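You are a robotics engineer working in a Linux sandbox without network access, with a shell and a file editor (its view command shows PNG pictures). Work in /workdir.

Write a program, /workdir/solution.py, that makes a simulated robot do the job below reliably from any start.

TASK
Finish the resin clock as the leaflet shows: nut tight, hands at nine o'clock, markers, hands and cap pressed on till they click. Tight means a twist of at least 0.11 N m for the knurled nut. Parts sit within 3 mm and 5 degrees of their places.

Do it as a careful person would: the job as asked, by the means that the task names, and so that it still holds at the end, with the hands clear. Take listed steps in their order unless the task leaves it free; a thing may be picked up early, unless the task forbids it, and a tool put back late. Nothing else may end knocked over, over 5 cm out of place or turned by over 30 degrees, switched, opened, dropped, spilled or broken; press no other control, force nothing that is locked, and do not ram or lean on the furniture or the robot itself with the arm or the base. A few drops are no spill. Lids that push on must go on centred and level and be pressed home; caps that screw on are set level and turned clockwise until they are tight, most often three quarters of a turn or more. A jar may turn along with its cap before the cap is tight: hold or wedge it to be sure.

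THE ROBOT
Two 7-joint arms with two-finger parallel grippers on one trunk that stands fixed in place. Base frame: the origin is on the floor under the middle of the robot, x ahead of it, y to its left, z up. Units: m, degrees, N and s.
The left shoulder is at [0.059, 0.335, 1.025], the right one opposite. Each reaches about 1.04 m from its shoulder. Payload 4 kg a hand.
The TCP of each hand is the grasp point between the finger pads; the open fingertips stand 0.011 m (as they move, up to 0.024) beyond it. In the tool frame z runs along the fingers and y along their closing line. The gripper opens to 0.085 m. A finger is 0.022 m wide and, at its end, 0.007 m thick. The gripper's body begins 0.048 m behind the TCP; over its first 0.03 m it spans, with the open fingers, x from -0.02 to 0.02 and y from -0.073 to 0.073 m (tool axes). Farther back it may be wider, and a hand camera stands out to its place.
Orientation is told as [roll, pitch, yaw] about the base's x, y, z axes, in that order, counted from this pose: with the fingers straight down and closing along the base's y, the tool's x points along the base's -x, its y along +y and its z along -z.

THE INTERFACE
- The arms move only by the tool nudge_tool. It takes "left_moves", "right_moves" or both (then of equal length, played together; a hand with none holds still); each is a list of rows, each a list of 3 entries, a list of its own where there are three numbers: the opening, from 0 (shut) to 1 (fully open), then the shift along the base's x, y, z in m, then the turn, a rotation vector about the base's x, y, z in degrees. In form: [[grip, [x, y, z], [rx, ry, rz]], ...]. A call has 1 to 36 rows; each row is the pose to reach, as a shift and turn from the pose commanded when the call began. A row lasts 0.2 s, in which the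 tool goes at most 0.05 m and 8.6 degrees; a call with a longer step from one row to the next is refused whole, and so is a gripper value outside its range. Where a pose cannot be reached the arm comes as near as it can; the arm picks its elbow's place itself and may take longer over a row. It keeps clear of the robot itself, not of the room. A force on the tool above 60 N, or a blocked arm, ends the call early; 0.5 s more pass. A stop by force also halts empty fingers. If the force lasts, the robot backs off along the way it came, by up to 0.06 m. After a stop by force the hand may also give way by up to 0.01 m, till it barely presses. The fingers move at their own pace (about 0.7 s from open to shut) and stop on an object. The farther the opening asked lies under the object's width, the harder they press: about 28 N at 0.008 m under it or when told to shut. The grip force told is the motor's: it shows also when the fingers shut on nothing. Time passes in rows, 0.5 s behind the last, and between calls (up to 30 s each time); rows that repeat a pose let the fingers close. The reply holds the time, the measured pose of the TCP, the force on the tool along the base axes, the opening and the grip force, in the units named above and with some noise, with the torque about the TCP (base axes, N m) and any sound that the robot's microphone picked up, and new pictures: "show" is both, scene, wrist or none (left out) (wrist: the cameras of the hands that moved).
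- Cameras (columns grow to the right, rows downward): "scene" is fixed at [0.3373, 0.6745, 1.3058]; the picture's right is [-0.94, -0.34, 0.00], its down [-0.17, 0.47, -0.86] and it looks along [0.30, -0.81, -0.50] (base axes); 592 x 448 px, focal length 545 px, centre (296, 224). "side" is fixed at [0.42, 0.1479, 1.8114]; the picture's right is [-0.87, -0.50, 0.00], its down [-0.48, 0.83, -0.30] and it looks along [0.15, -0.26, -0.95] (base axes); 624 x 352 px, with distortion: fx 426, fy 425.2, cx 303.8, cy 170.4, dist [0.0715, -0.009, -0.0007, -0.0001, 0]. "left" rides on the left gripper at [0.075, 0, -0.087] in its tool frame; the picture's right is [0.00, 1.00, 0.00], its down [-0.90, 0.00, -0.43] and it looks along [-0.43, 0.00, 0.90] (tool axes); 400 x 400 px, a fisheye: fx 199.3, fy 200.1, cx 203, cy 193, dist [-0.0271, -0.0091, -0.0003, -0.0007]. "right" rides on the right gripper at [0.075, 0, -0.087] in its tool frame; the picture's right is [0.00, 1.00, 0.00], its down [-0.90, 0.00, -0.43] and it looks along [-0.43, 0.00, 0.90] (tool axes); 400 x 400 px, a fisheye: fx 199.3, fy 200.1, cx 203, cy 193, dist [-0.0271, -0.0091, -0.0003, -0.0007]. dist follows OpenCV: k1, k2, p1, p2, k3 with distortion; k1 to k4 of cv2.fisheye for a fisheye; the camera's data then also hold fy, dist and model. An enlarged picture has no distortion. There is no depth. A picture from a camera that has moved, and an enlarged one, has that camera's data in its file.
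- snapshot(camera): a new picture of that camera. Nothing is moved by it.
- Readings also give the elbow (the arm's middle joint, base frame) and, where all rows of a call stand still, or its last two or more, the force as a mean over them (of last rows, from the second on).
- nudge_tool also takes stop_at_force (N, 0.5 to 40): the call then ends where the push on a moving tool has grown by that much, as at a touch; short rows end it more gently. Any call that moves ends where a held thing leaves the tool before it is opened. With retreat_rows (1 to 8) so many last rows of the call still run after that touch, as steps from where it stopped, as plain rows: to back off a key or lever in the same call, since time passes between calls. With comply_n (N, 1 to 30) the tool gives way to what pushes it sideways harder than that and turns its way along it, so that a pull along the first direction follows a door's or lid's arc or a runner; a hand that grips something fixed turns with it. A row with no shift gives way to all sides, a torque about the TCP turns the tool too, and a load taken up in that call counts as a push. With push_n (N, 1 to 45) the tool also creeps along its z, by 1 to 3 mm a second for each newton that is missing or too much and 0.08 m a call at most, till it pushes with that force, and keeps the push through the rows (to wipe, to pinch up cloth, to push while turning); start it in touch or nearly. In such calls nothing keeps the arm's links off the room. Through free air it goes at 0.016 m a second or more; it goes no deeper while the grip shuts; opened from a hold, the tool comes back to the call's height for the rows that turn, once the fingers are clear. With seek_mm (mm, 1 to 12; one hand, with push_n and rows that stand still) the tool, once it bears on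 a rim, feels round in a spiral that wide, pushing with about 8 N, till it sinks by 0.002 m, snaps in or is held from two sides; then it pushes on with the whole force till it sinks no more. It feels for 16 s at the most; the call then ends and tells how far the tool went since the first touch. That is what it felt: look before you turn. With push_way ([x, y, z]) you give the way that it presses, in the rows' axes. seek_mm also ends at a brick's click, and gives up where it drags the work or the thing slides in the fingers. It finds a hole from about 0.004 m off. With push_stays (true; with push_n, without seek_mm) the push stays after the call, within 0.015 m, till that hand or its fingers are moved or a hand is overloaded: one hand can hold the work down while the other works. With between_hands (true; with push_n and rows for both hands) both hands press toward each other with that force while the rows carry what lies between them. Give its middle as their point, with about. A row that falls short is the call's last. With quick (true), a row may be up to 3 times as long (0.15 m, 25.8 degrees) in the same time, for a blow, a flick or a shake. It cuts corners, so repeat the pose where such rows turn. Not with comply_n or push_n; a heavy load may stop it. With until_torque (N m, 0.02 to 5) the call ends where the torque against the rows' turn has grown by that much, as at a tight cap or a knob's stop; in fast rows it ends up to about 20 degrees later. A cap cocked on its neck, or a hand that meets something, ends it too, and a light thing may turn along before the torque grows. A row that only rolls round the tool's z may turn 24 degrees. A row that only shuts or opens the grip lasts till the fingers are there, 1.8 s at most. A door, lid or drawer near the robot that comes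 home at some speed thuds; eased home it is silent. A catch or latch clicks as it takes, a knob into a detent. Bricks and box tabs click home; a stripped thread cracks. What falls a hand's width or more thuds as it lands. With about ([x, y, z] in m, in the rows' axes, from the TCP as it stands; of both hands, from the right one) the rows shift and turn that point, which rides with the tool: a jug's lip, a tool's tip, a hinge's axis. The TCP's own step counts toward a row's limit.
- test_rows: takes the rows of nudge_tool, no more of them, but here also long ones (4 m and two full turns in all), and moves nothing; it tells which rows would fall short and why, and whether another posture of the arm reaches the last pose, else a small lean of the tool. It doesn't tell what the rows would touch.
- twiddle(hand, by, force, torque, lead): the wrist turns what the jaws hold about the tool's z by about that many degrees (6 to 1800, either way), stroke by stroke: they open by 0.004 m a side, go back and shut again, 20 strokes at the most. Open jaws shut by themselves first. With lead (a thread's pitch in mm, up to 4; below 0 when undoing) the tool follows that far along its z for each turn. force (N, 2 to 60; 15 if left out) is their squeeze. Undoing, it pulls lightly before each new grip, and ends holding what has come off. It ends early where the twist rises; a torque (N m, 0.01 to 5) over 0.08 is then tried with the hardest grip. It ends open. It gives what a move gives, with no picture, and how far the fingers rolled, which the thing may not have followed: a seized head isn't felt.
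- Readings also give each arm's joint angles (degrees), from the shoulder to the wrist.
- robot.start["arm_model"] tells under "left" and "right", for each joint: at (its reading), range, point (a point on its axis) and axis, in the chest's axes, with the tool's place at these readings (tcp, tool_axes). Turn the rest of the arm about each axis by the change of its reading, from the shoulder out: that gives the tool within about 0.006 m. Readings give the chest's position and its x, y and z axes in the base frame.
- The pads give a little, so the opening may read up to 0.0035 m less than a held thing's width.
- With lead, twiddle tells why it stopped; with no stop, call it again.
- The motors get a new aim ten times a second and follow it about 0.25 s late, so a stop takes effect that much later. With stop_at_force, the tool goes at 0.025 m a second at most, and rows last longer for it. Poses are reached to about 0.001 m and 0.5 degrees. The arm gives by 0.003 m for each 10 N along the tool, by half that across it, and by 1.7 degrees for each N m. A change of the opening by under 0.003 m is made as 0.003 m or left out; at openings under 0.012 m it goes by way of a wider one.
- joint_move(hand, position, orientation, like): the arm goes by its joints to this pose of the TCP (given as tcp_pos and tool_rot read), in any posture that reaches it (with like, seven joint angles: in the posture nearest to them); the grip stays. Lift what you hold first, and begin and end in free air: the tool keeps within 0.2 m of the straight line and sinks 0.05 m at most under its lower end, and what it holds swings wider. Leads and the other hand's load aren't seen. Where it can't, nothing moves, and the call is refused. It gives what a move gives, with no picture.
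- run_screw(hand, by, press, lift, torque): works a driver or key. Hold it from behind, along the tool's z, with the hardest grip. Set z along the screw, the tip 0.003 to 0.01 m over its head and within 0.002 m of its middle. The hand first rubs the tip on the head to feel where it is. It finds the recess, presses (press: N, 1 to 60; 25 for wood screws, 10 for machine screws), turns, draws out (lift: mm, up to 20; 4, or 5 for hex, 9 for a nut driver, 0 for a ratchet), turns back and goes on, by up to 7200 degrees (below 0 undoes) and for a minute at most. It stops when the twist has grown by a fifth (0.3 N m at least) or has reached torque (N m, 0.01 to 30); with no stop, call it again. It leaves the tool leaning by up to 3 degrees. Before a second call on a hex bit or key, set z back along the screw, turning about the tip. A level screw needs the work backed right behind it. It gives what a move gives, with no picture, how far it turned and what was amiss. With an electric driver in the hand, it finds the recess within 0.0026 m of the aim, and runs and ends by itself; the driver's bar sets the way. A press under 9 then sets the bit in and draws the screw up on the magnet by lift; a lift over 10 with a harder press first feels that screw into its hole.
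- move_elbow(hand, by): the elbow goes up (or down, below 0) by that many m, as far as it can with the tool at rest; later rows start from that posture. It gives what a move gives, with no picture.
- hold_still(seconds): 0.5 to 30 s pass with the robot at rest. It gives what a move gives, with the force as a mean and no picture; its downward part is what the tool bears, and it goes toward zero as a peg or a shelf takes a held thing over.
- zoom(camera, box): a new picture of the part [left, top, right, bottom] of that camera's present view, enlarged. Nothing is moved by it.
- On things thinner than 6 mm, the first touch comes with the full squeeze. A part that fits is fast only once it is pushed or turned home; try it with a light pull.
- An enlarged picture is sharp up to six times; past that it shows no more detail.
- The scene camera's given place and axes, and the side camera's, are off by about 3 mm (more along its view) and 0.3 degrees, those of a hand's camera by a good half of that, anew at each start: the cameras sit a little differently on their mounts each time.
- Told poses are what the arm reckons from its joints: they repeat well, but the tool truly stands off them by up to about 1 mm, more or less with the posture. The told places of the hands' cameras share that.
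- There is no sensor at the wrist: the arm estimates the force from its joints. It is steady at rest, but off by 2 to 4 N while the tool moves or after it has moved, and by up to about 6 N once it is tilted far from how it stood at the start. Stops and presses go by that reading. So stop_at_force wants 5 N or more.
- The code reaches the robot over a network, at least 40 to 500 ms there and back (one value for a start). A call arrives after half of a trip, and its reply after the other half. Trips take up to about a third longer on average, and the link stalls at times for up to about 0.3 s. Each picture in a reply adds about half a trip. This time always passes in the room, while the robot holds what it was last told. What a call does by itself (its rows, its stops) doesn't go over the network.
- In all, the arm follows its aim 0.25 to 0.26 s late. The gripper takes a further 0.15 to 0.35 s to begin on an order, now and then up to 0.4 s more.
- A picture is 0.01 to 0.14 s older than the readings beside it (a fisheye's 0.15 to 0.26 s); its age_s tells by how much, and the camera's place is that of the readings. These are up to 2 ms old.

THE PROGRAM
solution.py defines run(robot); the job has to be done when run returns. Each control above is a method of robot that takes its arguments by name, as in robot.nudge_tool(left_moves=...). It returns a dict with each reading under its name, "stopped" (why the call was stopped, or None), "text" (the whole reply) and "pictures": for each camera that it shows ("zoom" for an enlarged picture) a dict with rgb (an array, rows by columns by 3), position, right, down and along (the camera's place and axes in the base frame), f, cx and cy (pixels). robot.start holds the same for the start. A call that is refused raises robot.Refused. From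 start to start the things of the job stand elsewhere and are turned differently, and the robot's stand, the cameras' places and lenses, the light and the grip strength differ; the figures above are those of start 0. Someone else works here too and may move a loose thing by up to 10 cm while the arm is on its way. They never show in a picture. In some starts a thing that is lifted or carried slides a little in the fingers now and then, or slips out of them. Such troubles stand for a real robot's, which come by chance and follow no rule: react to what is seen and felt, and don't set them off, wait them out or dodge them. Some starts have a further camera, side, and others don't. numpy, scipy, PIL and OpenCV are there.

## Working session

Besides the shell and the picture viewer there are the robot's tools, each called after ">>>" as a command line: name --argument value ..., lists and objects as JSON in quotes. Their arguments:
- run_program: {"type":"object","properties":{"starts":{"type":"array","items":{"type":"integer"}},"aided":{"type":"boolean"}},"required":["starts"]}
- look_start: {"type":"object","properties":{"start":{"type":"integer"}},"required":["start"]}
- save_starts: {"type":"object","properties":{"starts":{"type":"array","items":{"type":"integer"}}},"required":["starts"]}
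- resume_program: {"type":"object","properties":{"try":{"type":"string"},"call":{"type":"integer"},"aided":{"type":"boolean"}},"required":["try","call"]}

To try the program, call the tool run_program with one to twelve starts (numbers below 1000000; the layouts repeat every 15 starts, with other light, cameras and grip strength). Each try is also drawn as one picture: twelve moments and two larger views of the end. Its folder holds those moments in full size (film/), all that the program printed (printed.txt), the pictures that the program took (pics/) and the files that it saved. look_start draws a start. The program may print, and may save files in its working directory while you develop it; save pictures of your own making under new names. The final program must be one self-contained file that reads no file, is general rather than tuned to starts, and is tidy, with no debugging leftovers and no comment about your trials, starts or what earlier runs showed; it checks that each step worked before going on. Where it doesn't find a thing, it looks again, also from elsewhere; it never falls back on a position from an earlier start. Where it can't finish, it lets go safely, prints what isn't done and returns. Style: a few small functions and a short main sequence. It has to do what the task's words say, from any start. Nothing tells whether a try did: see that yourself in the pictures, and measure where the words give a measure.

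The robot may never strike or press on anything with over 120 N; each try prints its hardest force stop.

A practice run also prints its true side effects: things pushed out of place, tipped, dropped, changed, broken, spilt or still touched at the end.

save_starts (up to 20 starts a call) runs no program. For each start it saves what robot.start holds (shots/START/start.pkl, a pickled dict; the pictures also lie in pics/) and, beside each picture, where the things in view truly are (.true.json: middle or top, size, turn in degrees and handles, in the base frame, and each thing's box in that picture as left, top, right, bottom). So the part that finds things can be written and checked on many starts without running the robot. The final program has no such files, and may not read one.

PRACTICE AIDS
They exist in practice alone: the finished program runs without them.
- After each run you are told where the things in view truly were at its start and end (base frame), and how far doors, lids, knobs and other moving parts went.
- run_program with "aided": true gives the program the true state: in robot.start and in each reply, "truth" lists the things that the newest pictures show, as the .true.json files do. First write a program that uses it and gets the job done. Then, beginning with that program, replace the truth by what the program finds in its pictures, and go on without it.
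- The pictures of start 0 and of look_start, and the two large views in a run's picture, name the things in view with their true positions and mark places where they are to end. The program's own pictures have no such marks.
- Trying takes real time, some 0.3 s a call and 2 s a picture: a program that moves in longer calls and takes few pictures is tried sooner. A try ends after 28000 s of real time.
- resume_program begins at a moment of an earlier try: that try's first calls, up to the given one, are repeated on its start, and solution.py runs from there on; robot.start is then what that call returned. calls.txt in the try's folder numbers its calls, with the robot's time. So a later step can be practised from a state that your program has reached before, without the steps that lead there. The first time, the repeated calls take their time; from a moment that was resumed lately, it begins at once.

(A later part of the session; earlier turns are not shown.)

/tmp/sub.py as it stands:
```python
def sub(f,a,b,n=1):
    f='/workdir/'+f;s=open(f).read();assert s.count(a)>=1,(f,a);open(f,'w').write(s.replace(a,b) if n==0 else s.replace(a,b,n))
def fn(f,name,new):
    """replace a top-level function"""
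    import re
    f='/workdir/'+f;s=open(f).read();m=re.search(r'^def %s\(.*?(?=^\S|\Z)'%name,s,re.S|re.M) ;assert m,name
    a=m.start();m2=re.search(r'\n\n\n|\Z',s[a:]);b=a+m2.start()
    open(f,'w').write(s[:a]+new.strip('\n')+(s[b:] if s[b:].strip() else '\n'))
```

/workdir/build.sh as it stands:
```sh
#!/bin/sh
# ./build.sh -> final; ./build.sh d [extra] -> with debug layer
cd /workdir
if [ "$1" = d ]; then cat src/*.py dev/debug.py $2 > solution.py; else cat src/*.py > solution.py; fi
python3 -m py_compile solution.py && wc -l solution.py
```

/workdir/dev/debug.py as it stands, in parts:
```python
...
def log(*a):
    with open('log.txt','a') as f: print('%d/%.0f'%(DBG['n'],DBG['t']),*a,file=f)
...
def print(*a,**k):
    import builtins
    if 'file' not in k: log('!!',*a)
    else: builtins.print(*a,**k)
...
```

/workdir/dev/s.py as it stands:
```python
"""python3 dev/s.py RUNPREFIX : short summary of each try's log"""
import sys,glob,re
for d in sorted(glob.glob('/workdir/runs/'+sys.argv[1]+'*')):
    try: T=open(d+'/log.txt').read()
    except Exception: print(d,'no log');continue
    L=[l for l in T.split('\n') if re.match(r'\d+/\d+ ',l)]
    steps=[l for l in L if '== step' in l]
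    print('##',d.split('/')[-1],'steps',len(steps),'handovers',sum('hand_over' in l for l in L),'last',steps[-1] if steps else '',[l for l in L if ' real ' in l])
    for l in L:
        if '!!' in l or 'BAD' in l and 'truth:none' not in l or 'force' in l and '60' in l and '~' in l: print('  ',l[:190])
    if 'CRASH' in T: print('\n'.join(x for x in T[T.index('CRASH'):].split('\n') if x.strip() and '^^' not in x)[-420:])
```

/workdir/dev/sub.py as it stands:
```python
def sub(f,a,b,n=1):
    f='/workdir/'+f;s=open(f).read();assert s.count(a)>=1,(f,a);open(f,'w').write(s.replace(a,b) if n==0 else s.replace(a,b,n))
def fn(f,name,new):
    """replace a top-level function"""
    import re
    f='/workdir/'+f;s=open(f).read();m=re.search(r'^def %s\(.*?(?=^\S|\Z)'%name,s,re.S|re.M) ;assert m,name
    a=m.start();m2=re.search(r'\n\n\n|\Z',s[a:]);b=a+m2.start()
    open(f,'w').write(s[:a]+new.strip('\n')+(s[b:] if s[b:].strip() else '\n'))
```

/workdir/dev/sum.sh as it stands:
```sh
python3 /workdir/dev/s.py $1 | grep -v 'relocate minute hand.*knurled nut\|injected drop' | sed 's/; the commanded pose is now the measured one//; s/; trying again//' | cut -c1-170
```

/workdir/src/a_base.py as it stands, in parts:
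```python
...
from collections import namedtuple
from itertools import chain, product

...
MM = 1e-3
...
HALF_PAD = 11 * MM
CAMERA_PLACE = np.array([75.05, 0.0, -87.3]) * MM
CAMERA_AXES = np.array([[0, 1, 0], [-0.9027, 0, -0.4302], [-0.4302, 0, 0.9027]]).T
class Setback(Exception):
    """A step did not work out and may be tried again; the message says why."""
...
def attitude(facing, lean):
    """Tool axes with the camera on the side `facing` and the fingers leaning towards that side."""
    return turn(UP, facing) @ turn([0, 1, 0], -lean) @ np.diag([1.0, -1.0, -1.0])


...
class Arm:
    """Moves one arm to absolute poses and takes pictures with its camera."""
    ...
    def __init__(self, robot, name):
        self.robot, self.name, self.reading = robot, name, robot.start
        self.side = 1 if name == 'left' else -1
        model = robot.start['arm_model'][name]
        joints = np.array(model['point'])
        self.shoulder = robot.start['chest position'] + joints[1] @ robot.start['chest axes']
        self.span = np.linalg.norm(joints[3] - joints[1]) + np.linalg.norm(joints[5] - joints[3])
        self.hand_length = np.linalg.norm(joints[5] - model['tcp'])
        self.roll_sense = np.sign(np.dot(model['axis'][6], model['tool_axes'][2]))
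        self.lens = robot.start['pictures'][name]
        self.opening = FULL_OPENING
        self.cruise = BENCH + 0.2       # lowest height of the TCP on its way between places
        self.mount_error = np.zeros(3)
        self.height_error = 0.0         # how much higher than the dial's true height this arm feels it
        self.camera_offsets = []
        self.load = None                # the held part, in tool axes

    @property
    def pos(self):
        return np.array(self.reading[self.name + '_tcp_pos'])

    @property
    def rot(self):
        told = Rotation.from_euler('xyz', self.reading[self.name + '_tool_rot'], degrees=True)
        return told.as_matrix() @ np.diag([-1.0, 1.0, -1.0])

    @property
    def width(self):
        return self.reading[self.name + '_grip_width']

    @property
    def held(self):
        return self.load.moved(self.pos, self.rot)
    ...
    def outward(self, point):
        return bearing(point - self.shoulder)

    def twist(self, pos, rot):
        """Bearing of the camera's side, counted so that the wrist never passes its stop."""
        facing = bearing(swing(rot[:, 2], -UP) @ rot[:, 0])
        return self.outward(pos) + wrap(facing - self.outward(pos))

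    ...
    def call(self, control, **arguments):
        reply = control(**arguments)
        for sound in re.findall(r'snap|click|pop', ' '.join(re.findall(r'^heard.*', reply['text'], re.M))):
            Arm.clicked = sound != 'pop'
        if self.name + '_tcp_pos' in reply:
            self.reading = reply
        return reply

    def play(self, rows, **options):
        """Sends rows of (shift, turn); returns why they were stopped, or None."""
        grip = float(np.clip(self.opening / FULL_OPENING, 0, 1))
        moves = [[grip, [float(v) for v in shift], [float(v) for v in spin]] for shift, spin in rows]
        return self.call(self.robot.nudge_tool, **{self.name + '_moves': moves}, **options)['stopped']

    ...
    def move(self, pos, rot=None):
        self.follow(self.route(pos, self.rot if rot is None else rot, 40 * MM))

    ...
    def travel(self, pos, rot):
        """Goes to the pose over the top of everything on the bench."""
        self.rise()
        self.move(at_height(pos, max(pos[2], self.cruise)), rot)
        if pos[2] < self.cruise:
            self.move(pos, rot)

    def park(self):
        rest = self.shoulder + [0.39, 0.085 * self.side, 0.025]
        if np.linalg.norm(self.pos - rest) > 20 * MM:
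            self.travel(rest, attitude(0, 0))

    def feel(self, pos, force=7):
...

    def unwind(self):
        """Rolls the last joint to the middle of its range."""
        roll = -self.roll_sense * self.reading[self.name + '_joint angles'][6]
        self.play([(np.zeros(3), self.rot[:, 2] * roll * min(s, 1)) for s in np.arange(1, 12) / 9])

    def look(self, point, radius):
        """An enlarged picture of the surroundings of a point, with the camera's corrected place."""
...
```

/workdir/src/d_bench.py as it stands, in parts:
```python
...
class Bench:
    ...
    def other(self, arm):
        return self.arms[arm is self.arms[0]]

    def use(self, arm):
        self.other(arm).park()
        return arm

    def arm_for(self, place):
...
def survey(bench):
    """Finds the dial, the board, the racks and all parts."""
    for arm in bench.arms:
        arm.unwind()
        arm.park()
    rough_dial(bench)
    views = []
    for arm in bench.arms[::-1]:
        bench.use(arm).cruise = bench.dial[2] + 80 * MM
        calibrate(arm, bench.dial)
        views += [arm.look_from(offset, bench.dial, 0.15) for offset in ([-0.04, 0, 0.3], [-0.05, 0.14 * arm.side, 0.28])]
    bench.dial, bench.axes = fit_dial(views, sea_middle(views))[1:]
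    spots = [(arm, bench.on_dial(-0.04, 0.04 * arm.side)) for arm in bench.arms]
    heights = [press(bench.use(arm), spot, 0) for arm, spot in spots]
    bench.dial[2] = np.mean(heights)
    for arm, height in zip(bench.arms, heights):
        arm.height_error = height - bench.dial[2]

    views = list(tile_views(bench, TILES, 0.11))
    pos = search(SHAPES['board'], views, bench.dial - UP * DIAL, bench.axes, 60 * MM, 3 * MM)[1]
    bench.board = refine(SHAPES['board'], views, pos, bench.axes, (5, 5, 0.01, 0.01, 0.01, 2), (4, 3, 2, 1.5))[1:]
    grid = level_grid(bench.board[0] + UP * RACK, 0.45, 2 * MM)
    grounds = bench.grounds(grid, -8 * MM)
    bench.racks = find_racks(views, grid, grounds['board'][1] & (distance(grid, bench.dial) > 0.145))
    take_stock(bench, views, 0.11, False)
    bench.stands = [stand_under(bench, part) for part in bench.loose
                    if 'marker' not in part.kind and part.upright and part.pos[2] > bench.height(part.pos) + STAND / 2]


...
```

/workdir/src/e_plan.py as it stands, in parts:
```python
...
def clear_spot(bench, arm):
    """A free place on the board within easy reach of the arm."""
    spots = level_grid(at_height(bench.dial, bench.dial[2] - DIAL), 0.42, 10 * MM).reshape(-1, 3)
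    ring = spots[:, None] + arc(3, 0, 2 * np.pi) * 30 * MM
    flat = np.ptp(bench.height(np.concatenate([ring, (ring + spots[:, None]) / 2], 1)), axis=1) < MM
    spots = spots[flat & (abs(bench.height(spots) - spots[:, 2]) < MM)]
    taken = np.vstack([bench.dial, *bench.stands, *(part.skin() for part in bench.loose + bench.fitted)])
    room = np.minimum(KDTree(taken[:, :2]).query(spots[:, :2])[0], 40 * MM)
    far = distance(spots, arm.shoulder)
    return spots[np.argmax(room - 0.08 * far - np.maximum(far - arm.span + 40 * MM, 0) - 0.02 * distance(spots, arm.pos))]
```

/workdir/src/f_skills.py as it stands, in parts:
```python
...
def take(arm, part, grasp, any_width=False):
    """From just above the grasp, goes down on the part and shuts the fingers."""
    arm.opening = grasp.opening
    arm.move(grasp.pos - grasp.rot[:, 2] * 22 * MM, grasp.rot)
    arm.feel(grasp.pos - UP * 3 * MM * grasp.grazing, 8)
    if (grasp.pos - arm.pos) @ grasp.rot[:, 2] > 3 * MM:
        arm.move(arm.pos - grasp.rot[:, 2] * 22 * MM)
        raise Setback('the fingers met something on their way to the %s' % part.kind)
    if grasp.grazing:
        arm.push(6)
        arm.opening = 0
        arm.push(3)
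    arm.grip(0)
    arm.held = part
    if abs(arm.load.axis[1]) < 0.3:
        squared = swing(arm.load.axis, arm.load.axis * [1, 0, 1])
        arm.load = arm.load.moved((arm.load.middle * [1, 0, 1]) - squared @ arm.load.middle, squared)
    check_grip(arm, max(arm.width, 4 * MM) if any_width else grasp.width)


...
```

```bash
cd /workdir; python3 - <<'E'
exec(open('/workdir/dev/sub.py').read())
sub('src/a_base.py',"""CAMERA_PLACE =""","""HOME = [-13, 13, 0, 91, 0, 76, 13]      # joint angles with the elbow up and the wrist in the middle of its range
CAMERA_PLACE =""")
sub('src/a_base.py',"""        self.span = np""","""        self.rest = self.shoulder + [0.39, 0.085 * self.side, 0.025]
        self.span = np""")
sub('src/a_base.py',"""    def park(self):
        rest = self.shoulder + [0.39, 0.085 * self.side, 0.025]
        if np.linalg.norm(self.pos - rest) > 20 * MM:
            self.travel(rest, attitude(0, 0))
""","""    def go_home(self):
        self.call(self.robot.joint_move, hand=self.name, position=self.rest.tolist(), orientation=[0, 0, 180], like=HOME)

    def park(self):
        if np.linalg.norm(self.pos - self.rest) > 20 * MM:
            self.travel(self.rest, attitude(0, 0))
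        if self.tangled:
            self.go_home()
""")
sub('src/a_base.py',"""    def unwind(self):
        \"\"\"Rolls the last joint to the middle of its range.\"\"\"
        roll = -self.roll_sense * self.reading[self.name + '_joint angles'][6]
        self.play([(np.zeros(3), self.rot[:, 2] * roll * min(s, 1)) for s in np.arange(1, 12) / 9])

""","")
sub('src/a_base.py',"""    @property
    def held(self):""","""    @property
    def tangled(self):
        \"\"\"Whether the elbow has drifted or the wrist has turned over, which costs the last joint part of its range.\"\"\"
        roll = -self.roll_sense * self.reading[self.name + '_joint angles'][6]
        return abs(self.outward(self.pos) + roll - self.twist(self.pos, self.rot)) > 22

    @property
    def held(self):""")
sub('src/d_bench.py',"""        arm.unwind()
        arm.park()
""","""        arm.go_home()
""")
sub('src/d_bench.py',"""        self.other(arm).park()
        return arm
""","""        \"\"\"Makes the arm ready for work, with the other one out of its way.\"\"\"
        self.other(arm).park()
        if arm.tangled and arm.load is None:
            arm.park()
        return arm
""")
sub('src/f_skills.py',"""    arm.move(grasp.pos - grasp.rot[:, 2] * 22 * MM, grasp.rot)
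""","""    above = grasp.pos - grasp.rot[:, 2] * 22 * MM
    arm.move(above, grasp.rot)
    if np.linalg.norm(arm.pos - above) > 4 * MM:
        raise Setback('the %s arm does not reach the %s' % (arm.name, part.kind))
""")
sub('src/f_skills.py',"""        arm.move(arm.pos - grasp.rot[:, 2] * 22 * MM)
""","""        arm.move(above)
""")
open('dev/debug.py','a').write('''_go_home=Arm.go_home
def go_home(a):
    log('go_home',a.name,np.array(a.reading[a.name+'_joint angles']));_go_home(a)
Arm.go_home=go_home
''')
E
./build.sh d
```

```text
1765 solution.py
```

>>> run_program --starts '[202,34]' --aided true

```text
start 202: the program ran to its end; ended at 1775 s after 953 calls; force stops 0; side effects: none; picture: runs/039_start202/film.png
truly, at the start (base frame, m): centre disc middle [0.785, 0.03, 0.762], turned -90.0 degrees; brass washer middle [0.785, 0.1, 0.761], turned -90.0 degrees; brass marker middle [0.58, -0.627, 0.75], turned -48.0 degrees; brass marker middle [0.586, -0.482, 0.762], turned 120.0 degrees; brass marker middle [0.515, -0.425, 0.75], turned 8.0 degrees; brass marker middle [0.507, -0.358, 0.75], turned -83.0 degrees; white marker middle [0.695, 0.025, 0.765], turned -90.0 degrees; white marker middle [0.661, 0.046, 0.759], turned 112.0 degrees; white marker middle [0.739, 0.113, 0.759], turned -136.0 degrees; white marker middle [0.73, 0.17, 0.759], turned -26.0 degrees; white marker middle [0.615, -0.025, 0.759], turned 8.0 degrees; white marker middle [0.63, 0.075, 0.765], turned -90.0 degrees; white marker middle [0.556, 0.114, 0.759], turned -71.0 degrees; white marker middle [0.563, 0.177, 0.759], turned -9.0 degrees; knurled nut middle [0.78, 0.214, 0.756], turned 154.0 degrees; hour hand middle [0.705, -0.424,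 0.763], turned 90.0 degrees
truly, at the end (base frame, m): centre disc middle [0.73, -0.18, 0.776], turned -108.0 degrees; brass washer middle [0.731, -0.18, 0.78], turned -146.0 degrees; brass marker middle [0.838, -0.18, 0.776], turned -44.0 degrees; brass marker middle [0.731, -0.288, 0.776], turned 140.0 degrees; brass marker middle [0.622, -0.18, 0.776], turned 73.0 degrees; brass marker middle [0.73, -0.072, 0.776], turned 179.0 degrees; white marker middle [0.637, -0.126, 0.775], turned -102.0 degrees; white marker middle [0.677, -0.273, 0.775], turned -155.0 degrees; white marker middle [0.637, -0.234, 0.775], turned 84.0 degrees; white marker middle [0.824, -0.126, 0.775], turned 77.0 degrees; white marker middle [0.784, -0.086, 0.775], turned -100.0 degrees; white marker middle [0.676, -0.086, 0.775], turned -100.0 degrees; white marker middle [0.824, -0.234, 0.775], turned -72.0 degrees; white marker middle [0.785, -0.273, 0.775], turned 74.0 degrees; knurled nut middle [0.73, -0.18, 0.785], turned 110.0 degrees; hour hand middle [0.73, -0.158, 0.793], turned -89.0 degrees

start 34: the program ran to its end; ended at 1798 s after 907 calls; force stops 0; side effects: none; picture: runs/039_start34/film.png
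truly, at the start (base frame, m): centre disc middle [0.785, 0.13, 0.762], turned -90.0 degrees; brass washer middle [0.785, 0.2, 0.761], turned -90.0 degrees; brass marker middle [0.533, -0.396, 0.75], turned 91.0 degrees; brass marker middle [0.582, -0.363, 0.762], turned -108.0 degrees; brass marker middle [0.568, -0.306, 0.762], turned -17.0 degrees; brass marker middle [0.655, -0.256, 0.762], turned 67.0 degrees; white marker middle [0.695, 0.125, 0.765], turned -90.0 degrees; white marker middle [0.721, 0.171, 0.759], turned -63.0 degrees; white marker middle [0.695, 0.225, 0.765], turned -90.0 degrees; white marker middle [0.725, 0.278, 0.759], turned 57.0 degrees; white marker middle [0.665, 0.091, 0.759], turned 31.0 degrees; white marker middle [0.542, 0.137, 0.749], turned -69.0 degrees; white marker middle [0.584, 0.204, 0.759], turned 8.0 degrees; white marker middle [0.598, 0.241, 0.759], turned -22.0 degrees; knurled nut middle [0.785, 0.265, 0.756], turned -90.0 degrees; hour hand middle [0.705, -0.324, 0.763], turned 90.0 degrees
truly, at the end (base frame, m): centre disc middle [0.73, -0.08, 0.776], turned -104.0 degrees; brass washer middle [0.73, -0.08, 0.78], turned -122.0 degrees; brass marker middle [0.73, 0.028, 0.776], turned -141.0 degrees; brass marker middle [0.838, -0.08, 0.776], turned -86.0 degrees; brass marker middle [0.73, -0.188, 0.776], turned -9.0 degrees; brass marker middle [0.622, -0.08, 0.776], turned 84.0 degrees; white marker middle [0.676, 0.014, 0.775], turned -99.0 degrees; white marker middle [0.637, -0.026, 0.775], turned 130.0 degrees; white marker middle [0.784, 0.014, 0.775], turned -105.0 degrees; white marker middle [0.637, -0.134, 0.775], turned 120.0 degrees; white marker middle [0.676, -0.173, 0.775], turned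 117.0 degrees; white marker middle [0.824, -0.026, 0.775], turned -177.0 degrees; white marker middle [0.824, -0.134, 0.775], turned 94.0 degrees; white marker middle [0.784, -0.173, 0.775], turned 103.0 degrees; knurled nut middle [0.73, -0.08, 0.785], turned -134.0 degrees; hour hand middle [0.73, -0.058, 0.793], turned -90.0 degrees
```

```bash
cd /workdir; sh dev/sum.sh 039; grep 'go_home\|out of reach' runs/039*/log.txt | cut -c1-200 | head -60
```

```text
## 039_start202 steps 18 handovers 11 last 923/1731 == step cap 1 ['953/1775 real 2495 s, cpu 92, rss 318']
   480/793 !! white marker: stopped in row 6 (left hand): the held thing left the tool
   604/1019 !! white marker: stopped in row 7 (left hand): the held thing left the tool
   882/1669   relocate hour hand [ 731.9 -180.2  795.0]U m0.67 yaw91.2 shift [0.4 0.2 5.7] turn 0.0 truth:hour hand err[1.4 0.3 4.5] tilt0 BAD
   893/1685   relocate hour hand [ 731.3 -180.2  794.0]U m0.68 yaw91.2 shift [-0.1  0.2  4.7] turn 0.0 truth:hour hand err[0.9 0.3 4.5] tilt0 BAD
   952/1772 !! The clock is finished.
## 039_start34 steps 18 handovers 8 last 844/1693 == step cap 1 ['906/1798 real 2390 s, cpu 89, rss 318']
   245/403 !! brass marker: stopped in row 12 (right hand): the held thing left the tool
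   284/474 !! brass marker: stopped in row 7 (right hand): the held thing left the tool
   581/1014 !! white marker: it found no way there; nothing moved
   797/1612   relocate hour hand [730.0 -79.4 793.8]U m0.63 yaw91.6 shift [ 0.1 -0.2  4.5] turn 0.0 truth:hour hand err[-0.6  1.1  3.3] tilt0 BAD
   815/1644   relocate hour hand [730.0 -79.1 793.3]U m0.68 yaw90.4 shift [0.1 0.1 4.0] turn 0.0 truth:hour hand err[-0.1  1.4  3.8] tilt0 BAD
   905/1795 !! The clock is finished.
runs/039_start202/log.txt:0/0 go_home left [  2.5  21.6 -37.5  83.0  13.2  79.8 139.5]
runs/039_start202/log.txt:1/7 go_home right [  25.7   31.0   56.5   83.2  -25.8   79.4 -148.4]
runs/039_start202/log.txt:579/966 go_home left [ -62.6   38.3  -88.4   89.5 -141.6  -89.2  154.1]
runs/039_start202/log.txt:767/1293 go_home right [ 35.8  21.8  69.3  92.0 -20.3  80.4  35.3]
runs/039_start34/log.txt:0/0 go_home left [ -34.5    5.6    8.0   97.6   -0.8   76.9 -137.3]
runs/039_start34/log.txt:1/8 go_home right [ -8.0  17.8 -45.0  81.5  12.5  85.8 143.4]
runs/039_start34/log.txt:581/1014 go_home left [  38.8   23.7   75.3   92.8  157.1  -81.7 -141.1]
runs/039_start34/log.txt:581/1014 go_home left [  38.8   23.7   75.3   92.8  157.1  -81.7 -141.1]
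runs/039_start34/log.txt:629/1114 go_home right [ 37.0  22.7  72.3  92.6 -21.8  81.0  37.4]
```

```bash
cd /workdir; cat > dev/j.py <<'E'
import sys,glob,numpy as np
np.set_printoptions(suppress=True,precision=0,linewidth=200)
def J(run):
    R=[l.split() for l in open(glob.glob('/workdir/runs/'+run+'*/joints.txt')[0])]
    return np.array([int(r[0]) for r in R]),np.array([[float(v) for v in r[2:]] for r in R]).reshape(-1,2,16)
if __name__=='__main__':
    n,A=J(sys.argv[1]);h=int(sys.argv[2]);lo,hi=map(int,sys.argv[3:5])
    for k,a in zip(n,A[:,h]):
        if lo<=k<=hi: print(k,a[:7],a[7:10]*1000,a[10:13])
E
python3 dev/j.py 039_start202 0 553 580; grep -A14 '^55[0-9]/.*pick\|^56[0-9]/.*pick' runs/039_start202/log.txt | cut -c1-130 | head -12;  python3 dev/j.py 039_start34 0 560 585; awk -F/ '$1>=545 && $1<=583' runs/039_start34/log.txt | grep 'pick\|hand_over\|put_d'| cut -c1-130
```

```text
553 [  18.   57.  -25.   83. -102.    4.   67.] [ 657. -160.  838.] [  47.   17. -163.]
554 [  18.   58.  -25.   83. -102.    4.   67.] [ 657. -160.  838.] [  47.   17. -163.]
555 [  18.   57.  -25.   83. -102.    4.   67.] [ 657. -159.  838.] [  47.   17. -163.]
556 [  18.   57.  -25.   83. -102.    5.   67.] [ 657. -159.  838.] [  47.   17. -163.]
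557 [  16.   76.  -62.   38. -113.  -63.  159.] [763. -73. 831.] [  0.  23. 150.]
558 [  16.   76.  -62.   37. -113.  -63.  159.] [762. -74. 824.] [ -0.  23. 150.]
560 [  16.   76.  -62.   37. -113.  -64.  159.] [762. -74. 831.] [ -0.  23. 150.]
561 [  21.   79.  -63.   26. -114.  -66.  166.] [775. -96. 824.] [  0.  23. 149.]
562 [  21.   80.  -63.   27. -113.  -65.  165.] [775. -96. 808.] [  0.  23. 149.]
563 [  21.   80.  -63.   27. -113.  -64.  165.] [775. -97. 808.] [  0.  23. 149.]
564 [  21.   80.  -63.   26. -113.  -65.  165.] [775. -97. 809.] [  0.  23. 149.]
565 [  21.   80.  -63.   26. -113.  -65.  166.] [775. -97. 812.] [  0.  23. 149.]
566 [  20.   80.  -63.   27. -113.  -65.  165.] [781. -85. 811.] [  0.  23. 150.]
567 [  20.   80.  -63.   27. -113.  -64.  165.] [782. -85. 807.] [  0.  23. 150.]
568 [  20.   80.  -63.   27. -113.  -64.  165.] [782. -85. 807.] [  0.  23. 150.]
569 [  19.   80.  -62.   30. -112.  -62.  163.] [781. -84. 800.] [  0.  24. 150.]
570 [  19.   80.  -62.   31. -112.  -62.  163.] [781. -84. 800.] [  0.  24. 150.]
571 [  19.   79.  -63.   29. -113.  -65.  164.] [778. -83. 822.] [  0.  23. 150.]
572 [  19.   79.  -63.   29. -113.  -65.  164.] [778. -83. 822.] [  0.  23. 150.]
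573 [  22.   80.  -64.   21. -114.  -68.  169.] [786. -86. 824.] [  0.  23. 150.]
574 [  22.   81.  -64.   22. -113.  -66.  168.] [786. -86. 811.] [  0.  23. 150.]
575 [  20.   80.  -63.   27. -112.  -64.  164.] [785. -86. 810.] [  0.  24. 150.]
576 [  20.   80.  -63.   27. -112.  -64.  165.] [784. -86. 810.] [  0.  24. 150.]
577 [  21.   79.  -64.   25. -113.  -67.  166.] [780. -84. 824.] [  0.  23. 150.]
578 [  22.   77.  -65.   21. -114.  -71.  168.] [781. -84. 858.] [  0.  23. 150.]
579 [ -63.   38.  -88.   90. -142.  -89.  154.] [ 449.  421. 1050.] [   0.    0. -180.]
580 [-15.  13.  -2.  91.   0.  76.  13.] [ 450.  421. 1050.] [  -0.    0. -180.]
560 [-51.  20. -53.  90.  16.  78.  -3.] [ 447.  420. 1049.] [  0.  -0. 180.]
561 [-51.  20. -53.  90.  16.  78.  -3.] [ 447.  420. 1049.] [  0.  -0. 180.]
562 [-51.  20. -53.  90.  16.  78.  -3.] [ 447.  420. 1049.] [  0.  -0. 180.]
563 [-51.  20. -53.  90.  16.  78.  -3.] [ 447.  420. 1049.] [  0.  -0. 180.]
564 [-51.  20. -53.  90.  16.  78.  -3.] [ 446.  420. 1050.] [  0.  -0. 180.]
565 [-51.  20. -53.  90.  16.  78.  -3.] [ 447.  420. 1049.] [  0.  -0. 180.]
566 [-51.  20. -53.  90.  16.  78.  -3.] [ 447.  420. 1049.] [  0.  -0. 180.]
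567 [-51.  20. -53.  90.  16.  78.  -3.] [ 447.  420. 1049.] [  0.  -0. 180.]
568 [-51.  20. -53.  90.  16.  78.  -3.] [ 447.  420. 1049.] [  0.  -0. 180.]
569 [ -0.  53. -41.  73.  27.  74. -42.] [548. 136. 853.] [  -0.  -10. -178.]
570 [  0.  56. -39.  76.  29.  67. -43.] [547. 139. 804.] [   0.  -10. -178.]
572 [  0.  57. -38.  78.  29.  65. -44.] [543. 137. 788.] [   0.  -10. -178.]
573 [  0.  59. -38.  79.  31.  62. -45.] [539. 137. 766.] [   0.  -10. -178.]
574 [  0.  59. -38.  79.  31.  62. -45.] [539. 137. 766.] [   0.  -10. -178.]
575 [  0.  57. -38.  79.  30.  64. -44.] [538. 137. 788.] [   0.  -10. -178.]
576 [ 45.  60.  47. 141.  22. -69. -44.] [564. 225. 796.] [  0.  52. 168.]
577 [ 44.  62.  46. 141.  20. -71. -43.] [563. 225. 787.] [  0.  52. 168.]
578 [ 44.  64.  45. 140.  18. -72. -43.] [563. 224. 776.] [  0.  52. 168.]
579 [ 44.  65.  45. 140.  18. -72. -43.] [563. 224. 776.] [  0.  52. 168.]
580 [ 48.  49.  52. 141.  29. -60. -44.] [563. 224. 853.] [  0.  52. 168.]
581 [  39.   24.   75.   93.  157.  -82. -141.] [ 446.  419. 1049.] [ -0.  -0. 180.]
582 [-12.  12.   2.  92.  -0.  76.  13.] [ 447.  419. 1050.] [  -0.    0. -180.]
583 [  6.  16.  -7. 106.   3.  43.  -2.] [513. 230. 969.] [  0.  16. 167.]
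585 [ -3.  26.  -2. 115.   1.  23.  -0.] [530. 341. 859.] [   0.   16. -180.]
567/984 pick left white marker [542.1 137.3 751.2]D m0.76 twist 25 lean -10 open 22 rough 
574/998 put_down left
```

```bash
cd /workdir; python3 - <<'E'
import sys,re,glob;sys.path.insert(0,'dev')
from j import *
for run in('039_start202','039_start34'):
    n,A=J(run);L=open(glob.glob('runs/'+run+'/log.txt')[0]).read().split('\n')
    for l in L:
        m=re.match(r'(\d+)/\d+ hand_over from (\w+)',l)
        if m:
            k=int(m.group(1));g=int(m.group(2)=='right');t=1-g
            at=lambda c,h:A[np.searchsorted(n,c),h,:7]
            print(k,m.group(2)[0],'giver',at(k,g)[[2,4,5,6]],'->',at(k+7,g)[[2,4,5,6]],'| taker',at(k,t)[[2]],'->',at(k+7,t)[[2,4,5,6]],'->',at(k+16,t)[[2,4,5,6]])
E
```

```text
207 r giver [ 14. -14.  42.  13.] -> [-34. -16.  58. 106.] | taker [-6.] -> [-26. -35.  18.   2.] -> [ 5. -6. 65.  2.]
265 r giver [ 32. -32.  47.  28.] -> [-13. -37.  64. 118.] | taker [14.] -> [-12. -58.  24.  17.] -> [ 18. -19.  61.   8.]
321 r giver [ 24. -25.  46.  20.] -> [-24. -26.  60. 111.] | taker [35.] -> [-46. -32. -43.   6.] -> [ 34. -56.  28.  30.]
418 l giver [ 36. -36.  49.  23.] -> [ -5. -49.  51.  95.] | taker [8.] -> [-12. -57.  45.  47.] -> [ 20. -21.  56.  12.]
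478 l giver [ 12. -13.  46.  59.] -> [32. -7. 77. 21.] | taker [25.] -> [ 8. -9. 44.  7.] -> [25. -6. 76. 19.]
504 l giver [ 12. -12.  57.  30.] -> [ 13. -66.  59. -78.] | taker [25.] -> [  6. -68.  56.  54.] -> [ 32. -33.  62.  14.]
545 r giver [ 32. -31.  63.  -0.] -> [-10. -41.  66. 121.] | taker [22.] -> [ -25. -102.    4.   67.] -> [ -63. -114.  -66.  166.]
602 l giver [-6.  6. 44. -2.] -> [-11.  12.  36.  -9.] | taker [28.] -> [28. -6. 77. 20.] -> [28. -6. 77. 20.]
618 l giver [ 18. -18.  54. -93.] -> [-48.   4.  43.  70.] | taker [28.] -> [  7. -67.  57.  52.] -> [ 32. -36.  45.  27.]
674 l giver [-15.  16.  45. -13.] -> [-58.  18.  44.  62.] | taker [44.] -> [ 20. -78.  64.  56.] -> [ 44. -44.  71.  13.]
732 l giver [-28.  29.  48. -22.] -> [-69.  32.  46.  56.] | taker [58.] -> [ 29. -82.  69.  57.] -> [ 51. -53.  50.  39.]
282 r giver [ 23. -24.  44.  20.] -> [ 10. -13.  26.  13.] | taker [2.] -> [ 2. -0. 76. 14.] -> [ 2. -0. 76. 14.]
315 r giver [ 12. -12.  42.  10.] -> [-38. -15.  50.  99.] | taker [2.] -> [-25. -50.  21.  23.] -> [ 13. -14.  51.   8.]
410 l giver [ 23. -23.  49. -48.] -> [-39. -12.  43.  85.] | taker [-4.] -> [-25. -50.  32.  37.] -> [ 13. -15.  52.   9.]
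451 l giver [-17.  18.  47.  44.] -> [-50.   4.  42.  76.] | taker [19.] -> [ -4. -70.  43.  48.] -> [ 28. -28.  70.   8.]
492 l giver [   5.   -5.   66. -128.] -> [-63.  23.  44.  65.] | taker [37.] -> [ 12. -78.  53.  52.] -> [ 37. -40.  50.  27.]
532 l giver [  -2.    2.   71. -141.] -> [-72.  34.  46.  59.] | taker [53.] -> [ 24. -84.  61.  52.] -> [ 46. -49.  46.  39.]
594 l giver [-3.  3. 42. -4.] -> [-53.   6.  42.  75.] | taker [66.] -> [ 32. -99.  61.  62.] -> [ 54. -56.  67.  17.]
652 l giver [-19.  20.  44. -15.] -> [-64.  24.  44.  64.] | taker [0.] -> [-23. -54.  32.  39.] -> [ 14. -16.  44.  12.]
```

```bash
cd /workdir; python3 - <<'E'
exec(open('/workdir/dev/sub.py').read())
sub('src/a_base.py',"""        if self.tangled:
            self.go_home()
""","""        if abs(self.joints - HOME).max() > 8:
            self.go_home()
""")
sub('src/a_base.py',"""    @property
    def tangled(self):""","""    @property
    def joints(self):
        return np.array(self.reading[self.name + '_joint angles'])

    @property
    def tangled(self):""")
sub('src/a_base.py',"""        roll = -self.roll_sense * self.reading[self.name + '_joint angles'][6]
        return abs(self.outward(self.pos) + roll - self.twist(self.pos, self.rot)) > 22""",
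"""        return abs(self.outward(self.pos) - self.roll_sense * self.joints[6] - self.twist(self.pos, self.rot)) > 22""")
sub('src/a_base.py',"""    def go_home(self):
        self.call(self.robot.joint_move, hand=self.name, position=self.rest.tolist(), orientation=[0, 0, 180], like=HOME)
""","""    def go_home(self):
        for _ in range(4):
            with suppress(self.robot.Refused):
                return self.call(self.robot.joint_move, hand=self.name, position=self.rest.tolist(),
                                 orientation=[0, 0, 180], like=HOME)
        raise Setback('the %s arm finds no way to its rest' % self.name)
""")
sub('src/a_base.py',"from itertools","from contextlib import suppress\nfrom itertools")
sub('src/e_plan.py',"room - 0.08 * far -","room - 0.08 * abs(far - 0.58) -")
E
awk -F/ '$1>=170 && $1<=310' runs/037_start204/log.txt | cut -c1-150 | grep -v take_stock | head -40
```

```text
171/264   gauge [ 0.0 -0.0  0.3]
171/264   relocate brass marker [ 707.7 -193.3  797.0]U m0.79 shift [-0.1 -0.2 -0.2] turn 1.5 truth:none
175/270   mate tries 1 at [-0.1 -0.3  5.5] lean 16
182/282     ~ nudge_tool heard: snap
184/285   press 26 excess 0.2 clicked
184/285 == step brass marker 2
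185/286 pick right brass marker [ 559.2 -416.6  759.5]U m0.82 twist 40 lean 21 open 30 rise -2.5 
188/290   relocate brass marker [ 559.2 -416.5  759.4]U m0.71 shift [ 0.0  0.2 -0.1] turn 0.0 truth:none
191/295   take right off [ 0.6 -0.1 -0.4] w19.6 F [ 1.3 -1.1 -0.4]
194/302   seat [838.0 -80.9 773.5] shift [0.7 0.0 0.0] m0.45
198/308   gauge [0.0 0.0 0.3]
198/308   relocate brass marker [816.6 -87.4 796.4]U m0.76 shift [ 0.5  0.0 -0.1] turn 0.0 truth:none
274/409   mate tries 19 at [ 3.8 -1.1  7.8] lean 21
274/409 !! brass marker: the brass marker does not go on; trying again
274/409 put_down right
284/425 identify [ 579.3 -290.6] None truth:none
284/425 identify LEAN [ 579.3 -290.6] brass marker [ 576.0 -290.9  758.9]L5/t50 m0.66 truth:none
288/433 identify [ 606.4 -244.0] brass marker [ 606.7 -243.7  759.2]U m0.79 truth:none
292/439 identify [ 580.6 -290.5] None truth:none
292/439 identify LEAN [ 580.6 -290.5] brass marker [ 576.1 -290.8  758.7]L5/t50 m0.66 truth:none
292/439 pick right brass marker [ 552.3 -453.6  759.5]U m0.84 twist -0 lean 21 open 30 rise -2.5 
295/446   relocate brass marker [ 552.2 -453.2  759.4]U m0.71 shift [-0.1  0.4 -0.1] turn 0.0 truth:none
298/451   take right off [-0.2 -0.3 -0.4] w20.0 F [ 0.9 -1.5 -1.4]
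302/459   seat [836.7 -80.3 773.5] shift [-0.6  0.6  0.0] m0.51
306/466   gauge [-0.0  0.0 -0.2]
306/466   relocate brass marker [817.2 -87.6 796.6]U m0.73 shift [ 0.6  0.1 -0.1] turn 0.3 truth:none
310/471   mate tries 1 at [0.3 0.2 5.7] lean 21
```

```bash
cd /workdir; python3 dev/v.py 400 3 037_start204 194-198 284 302-306
```

```text
(no output)
```

View /workdir/pics/a.png

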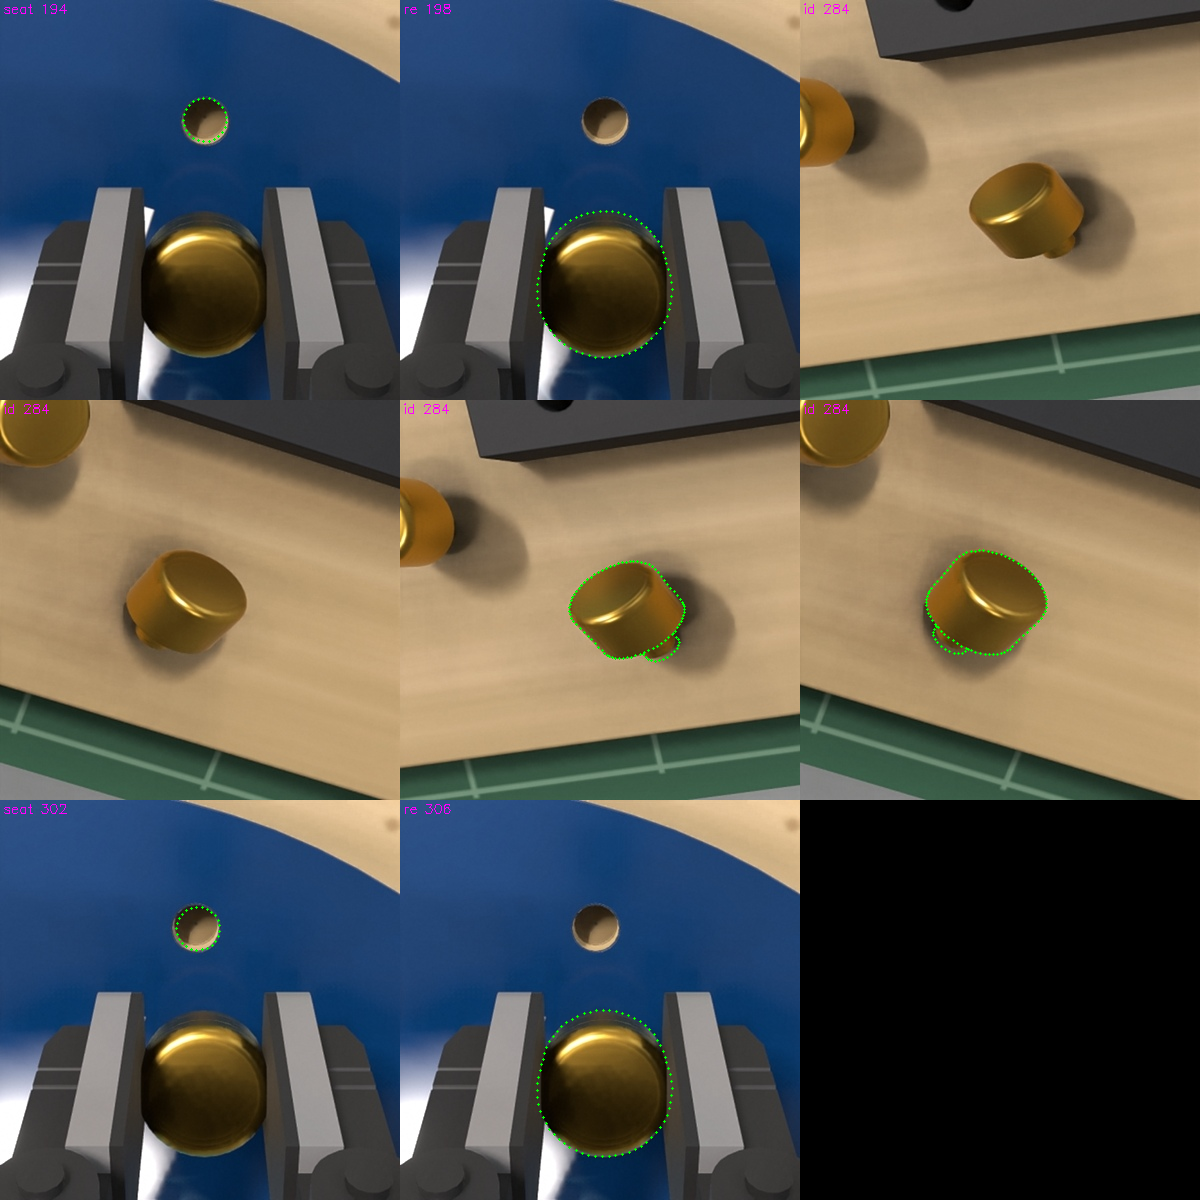

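```bash
cd /workdir; ./build.sh d
```

```text
1773 solution.py
```

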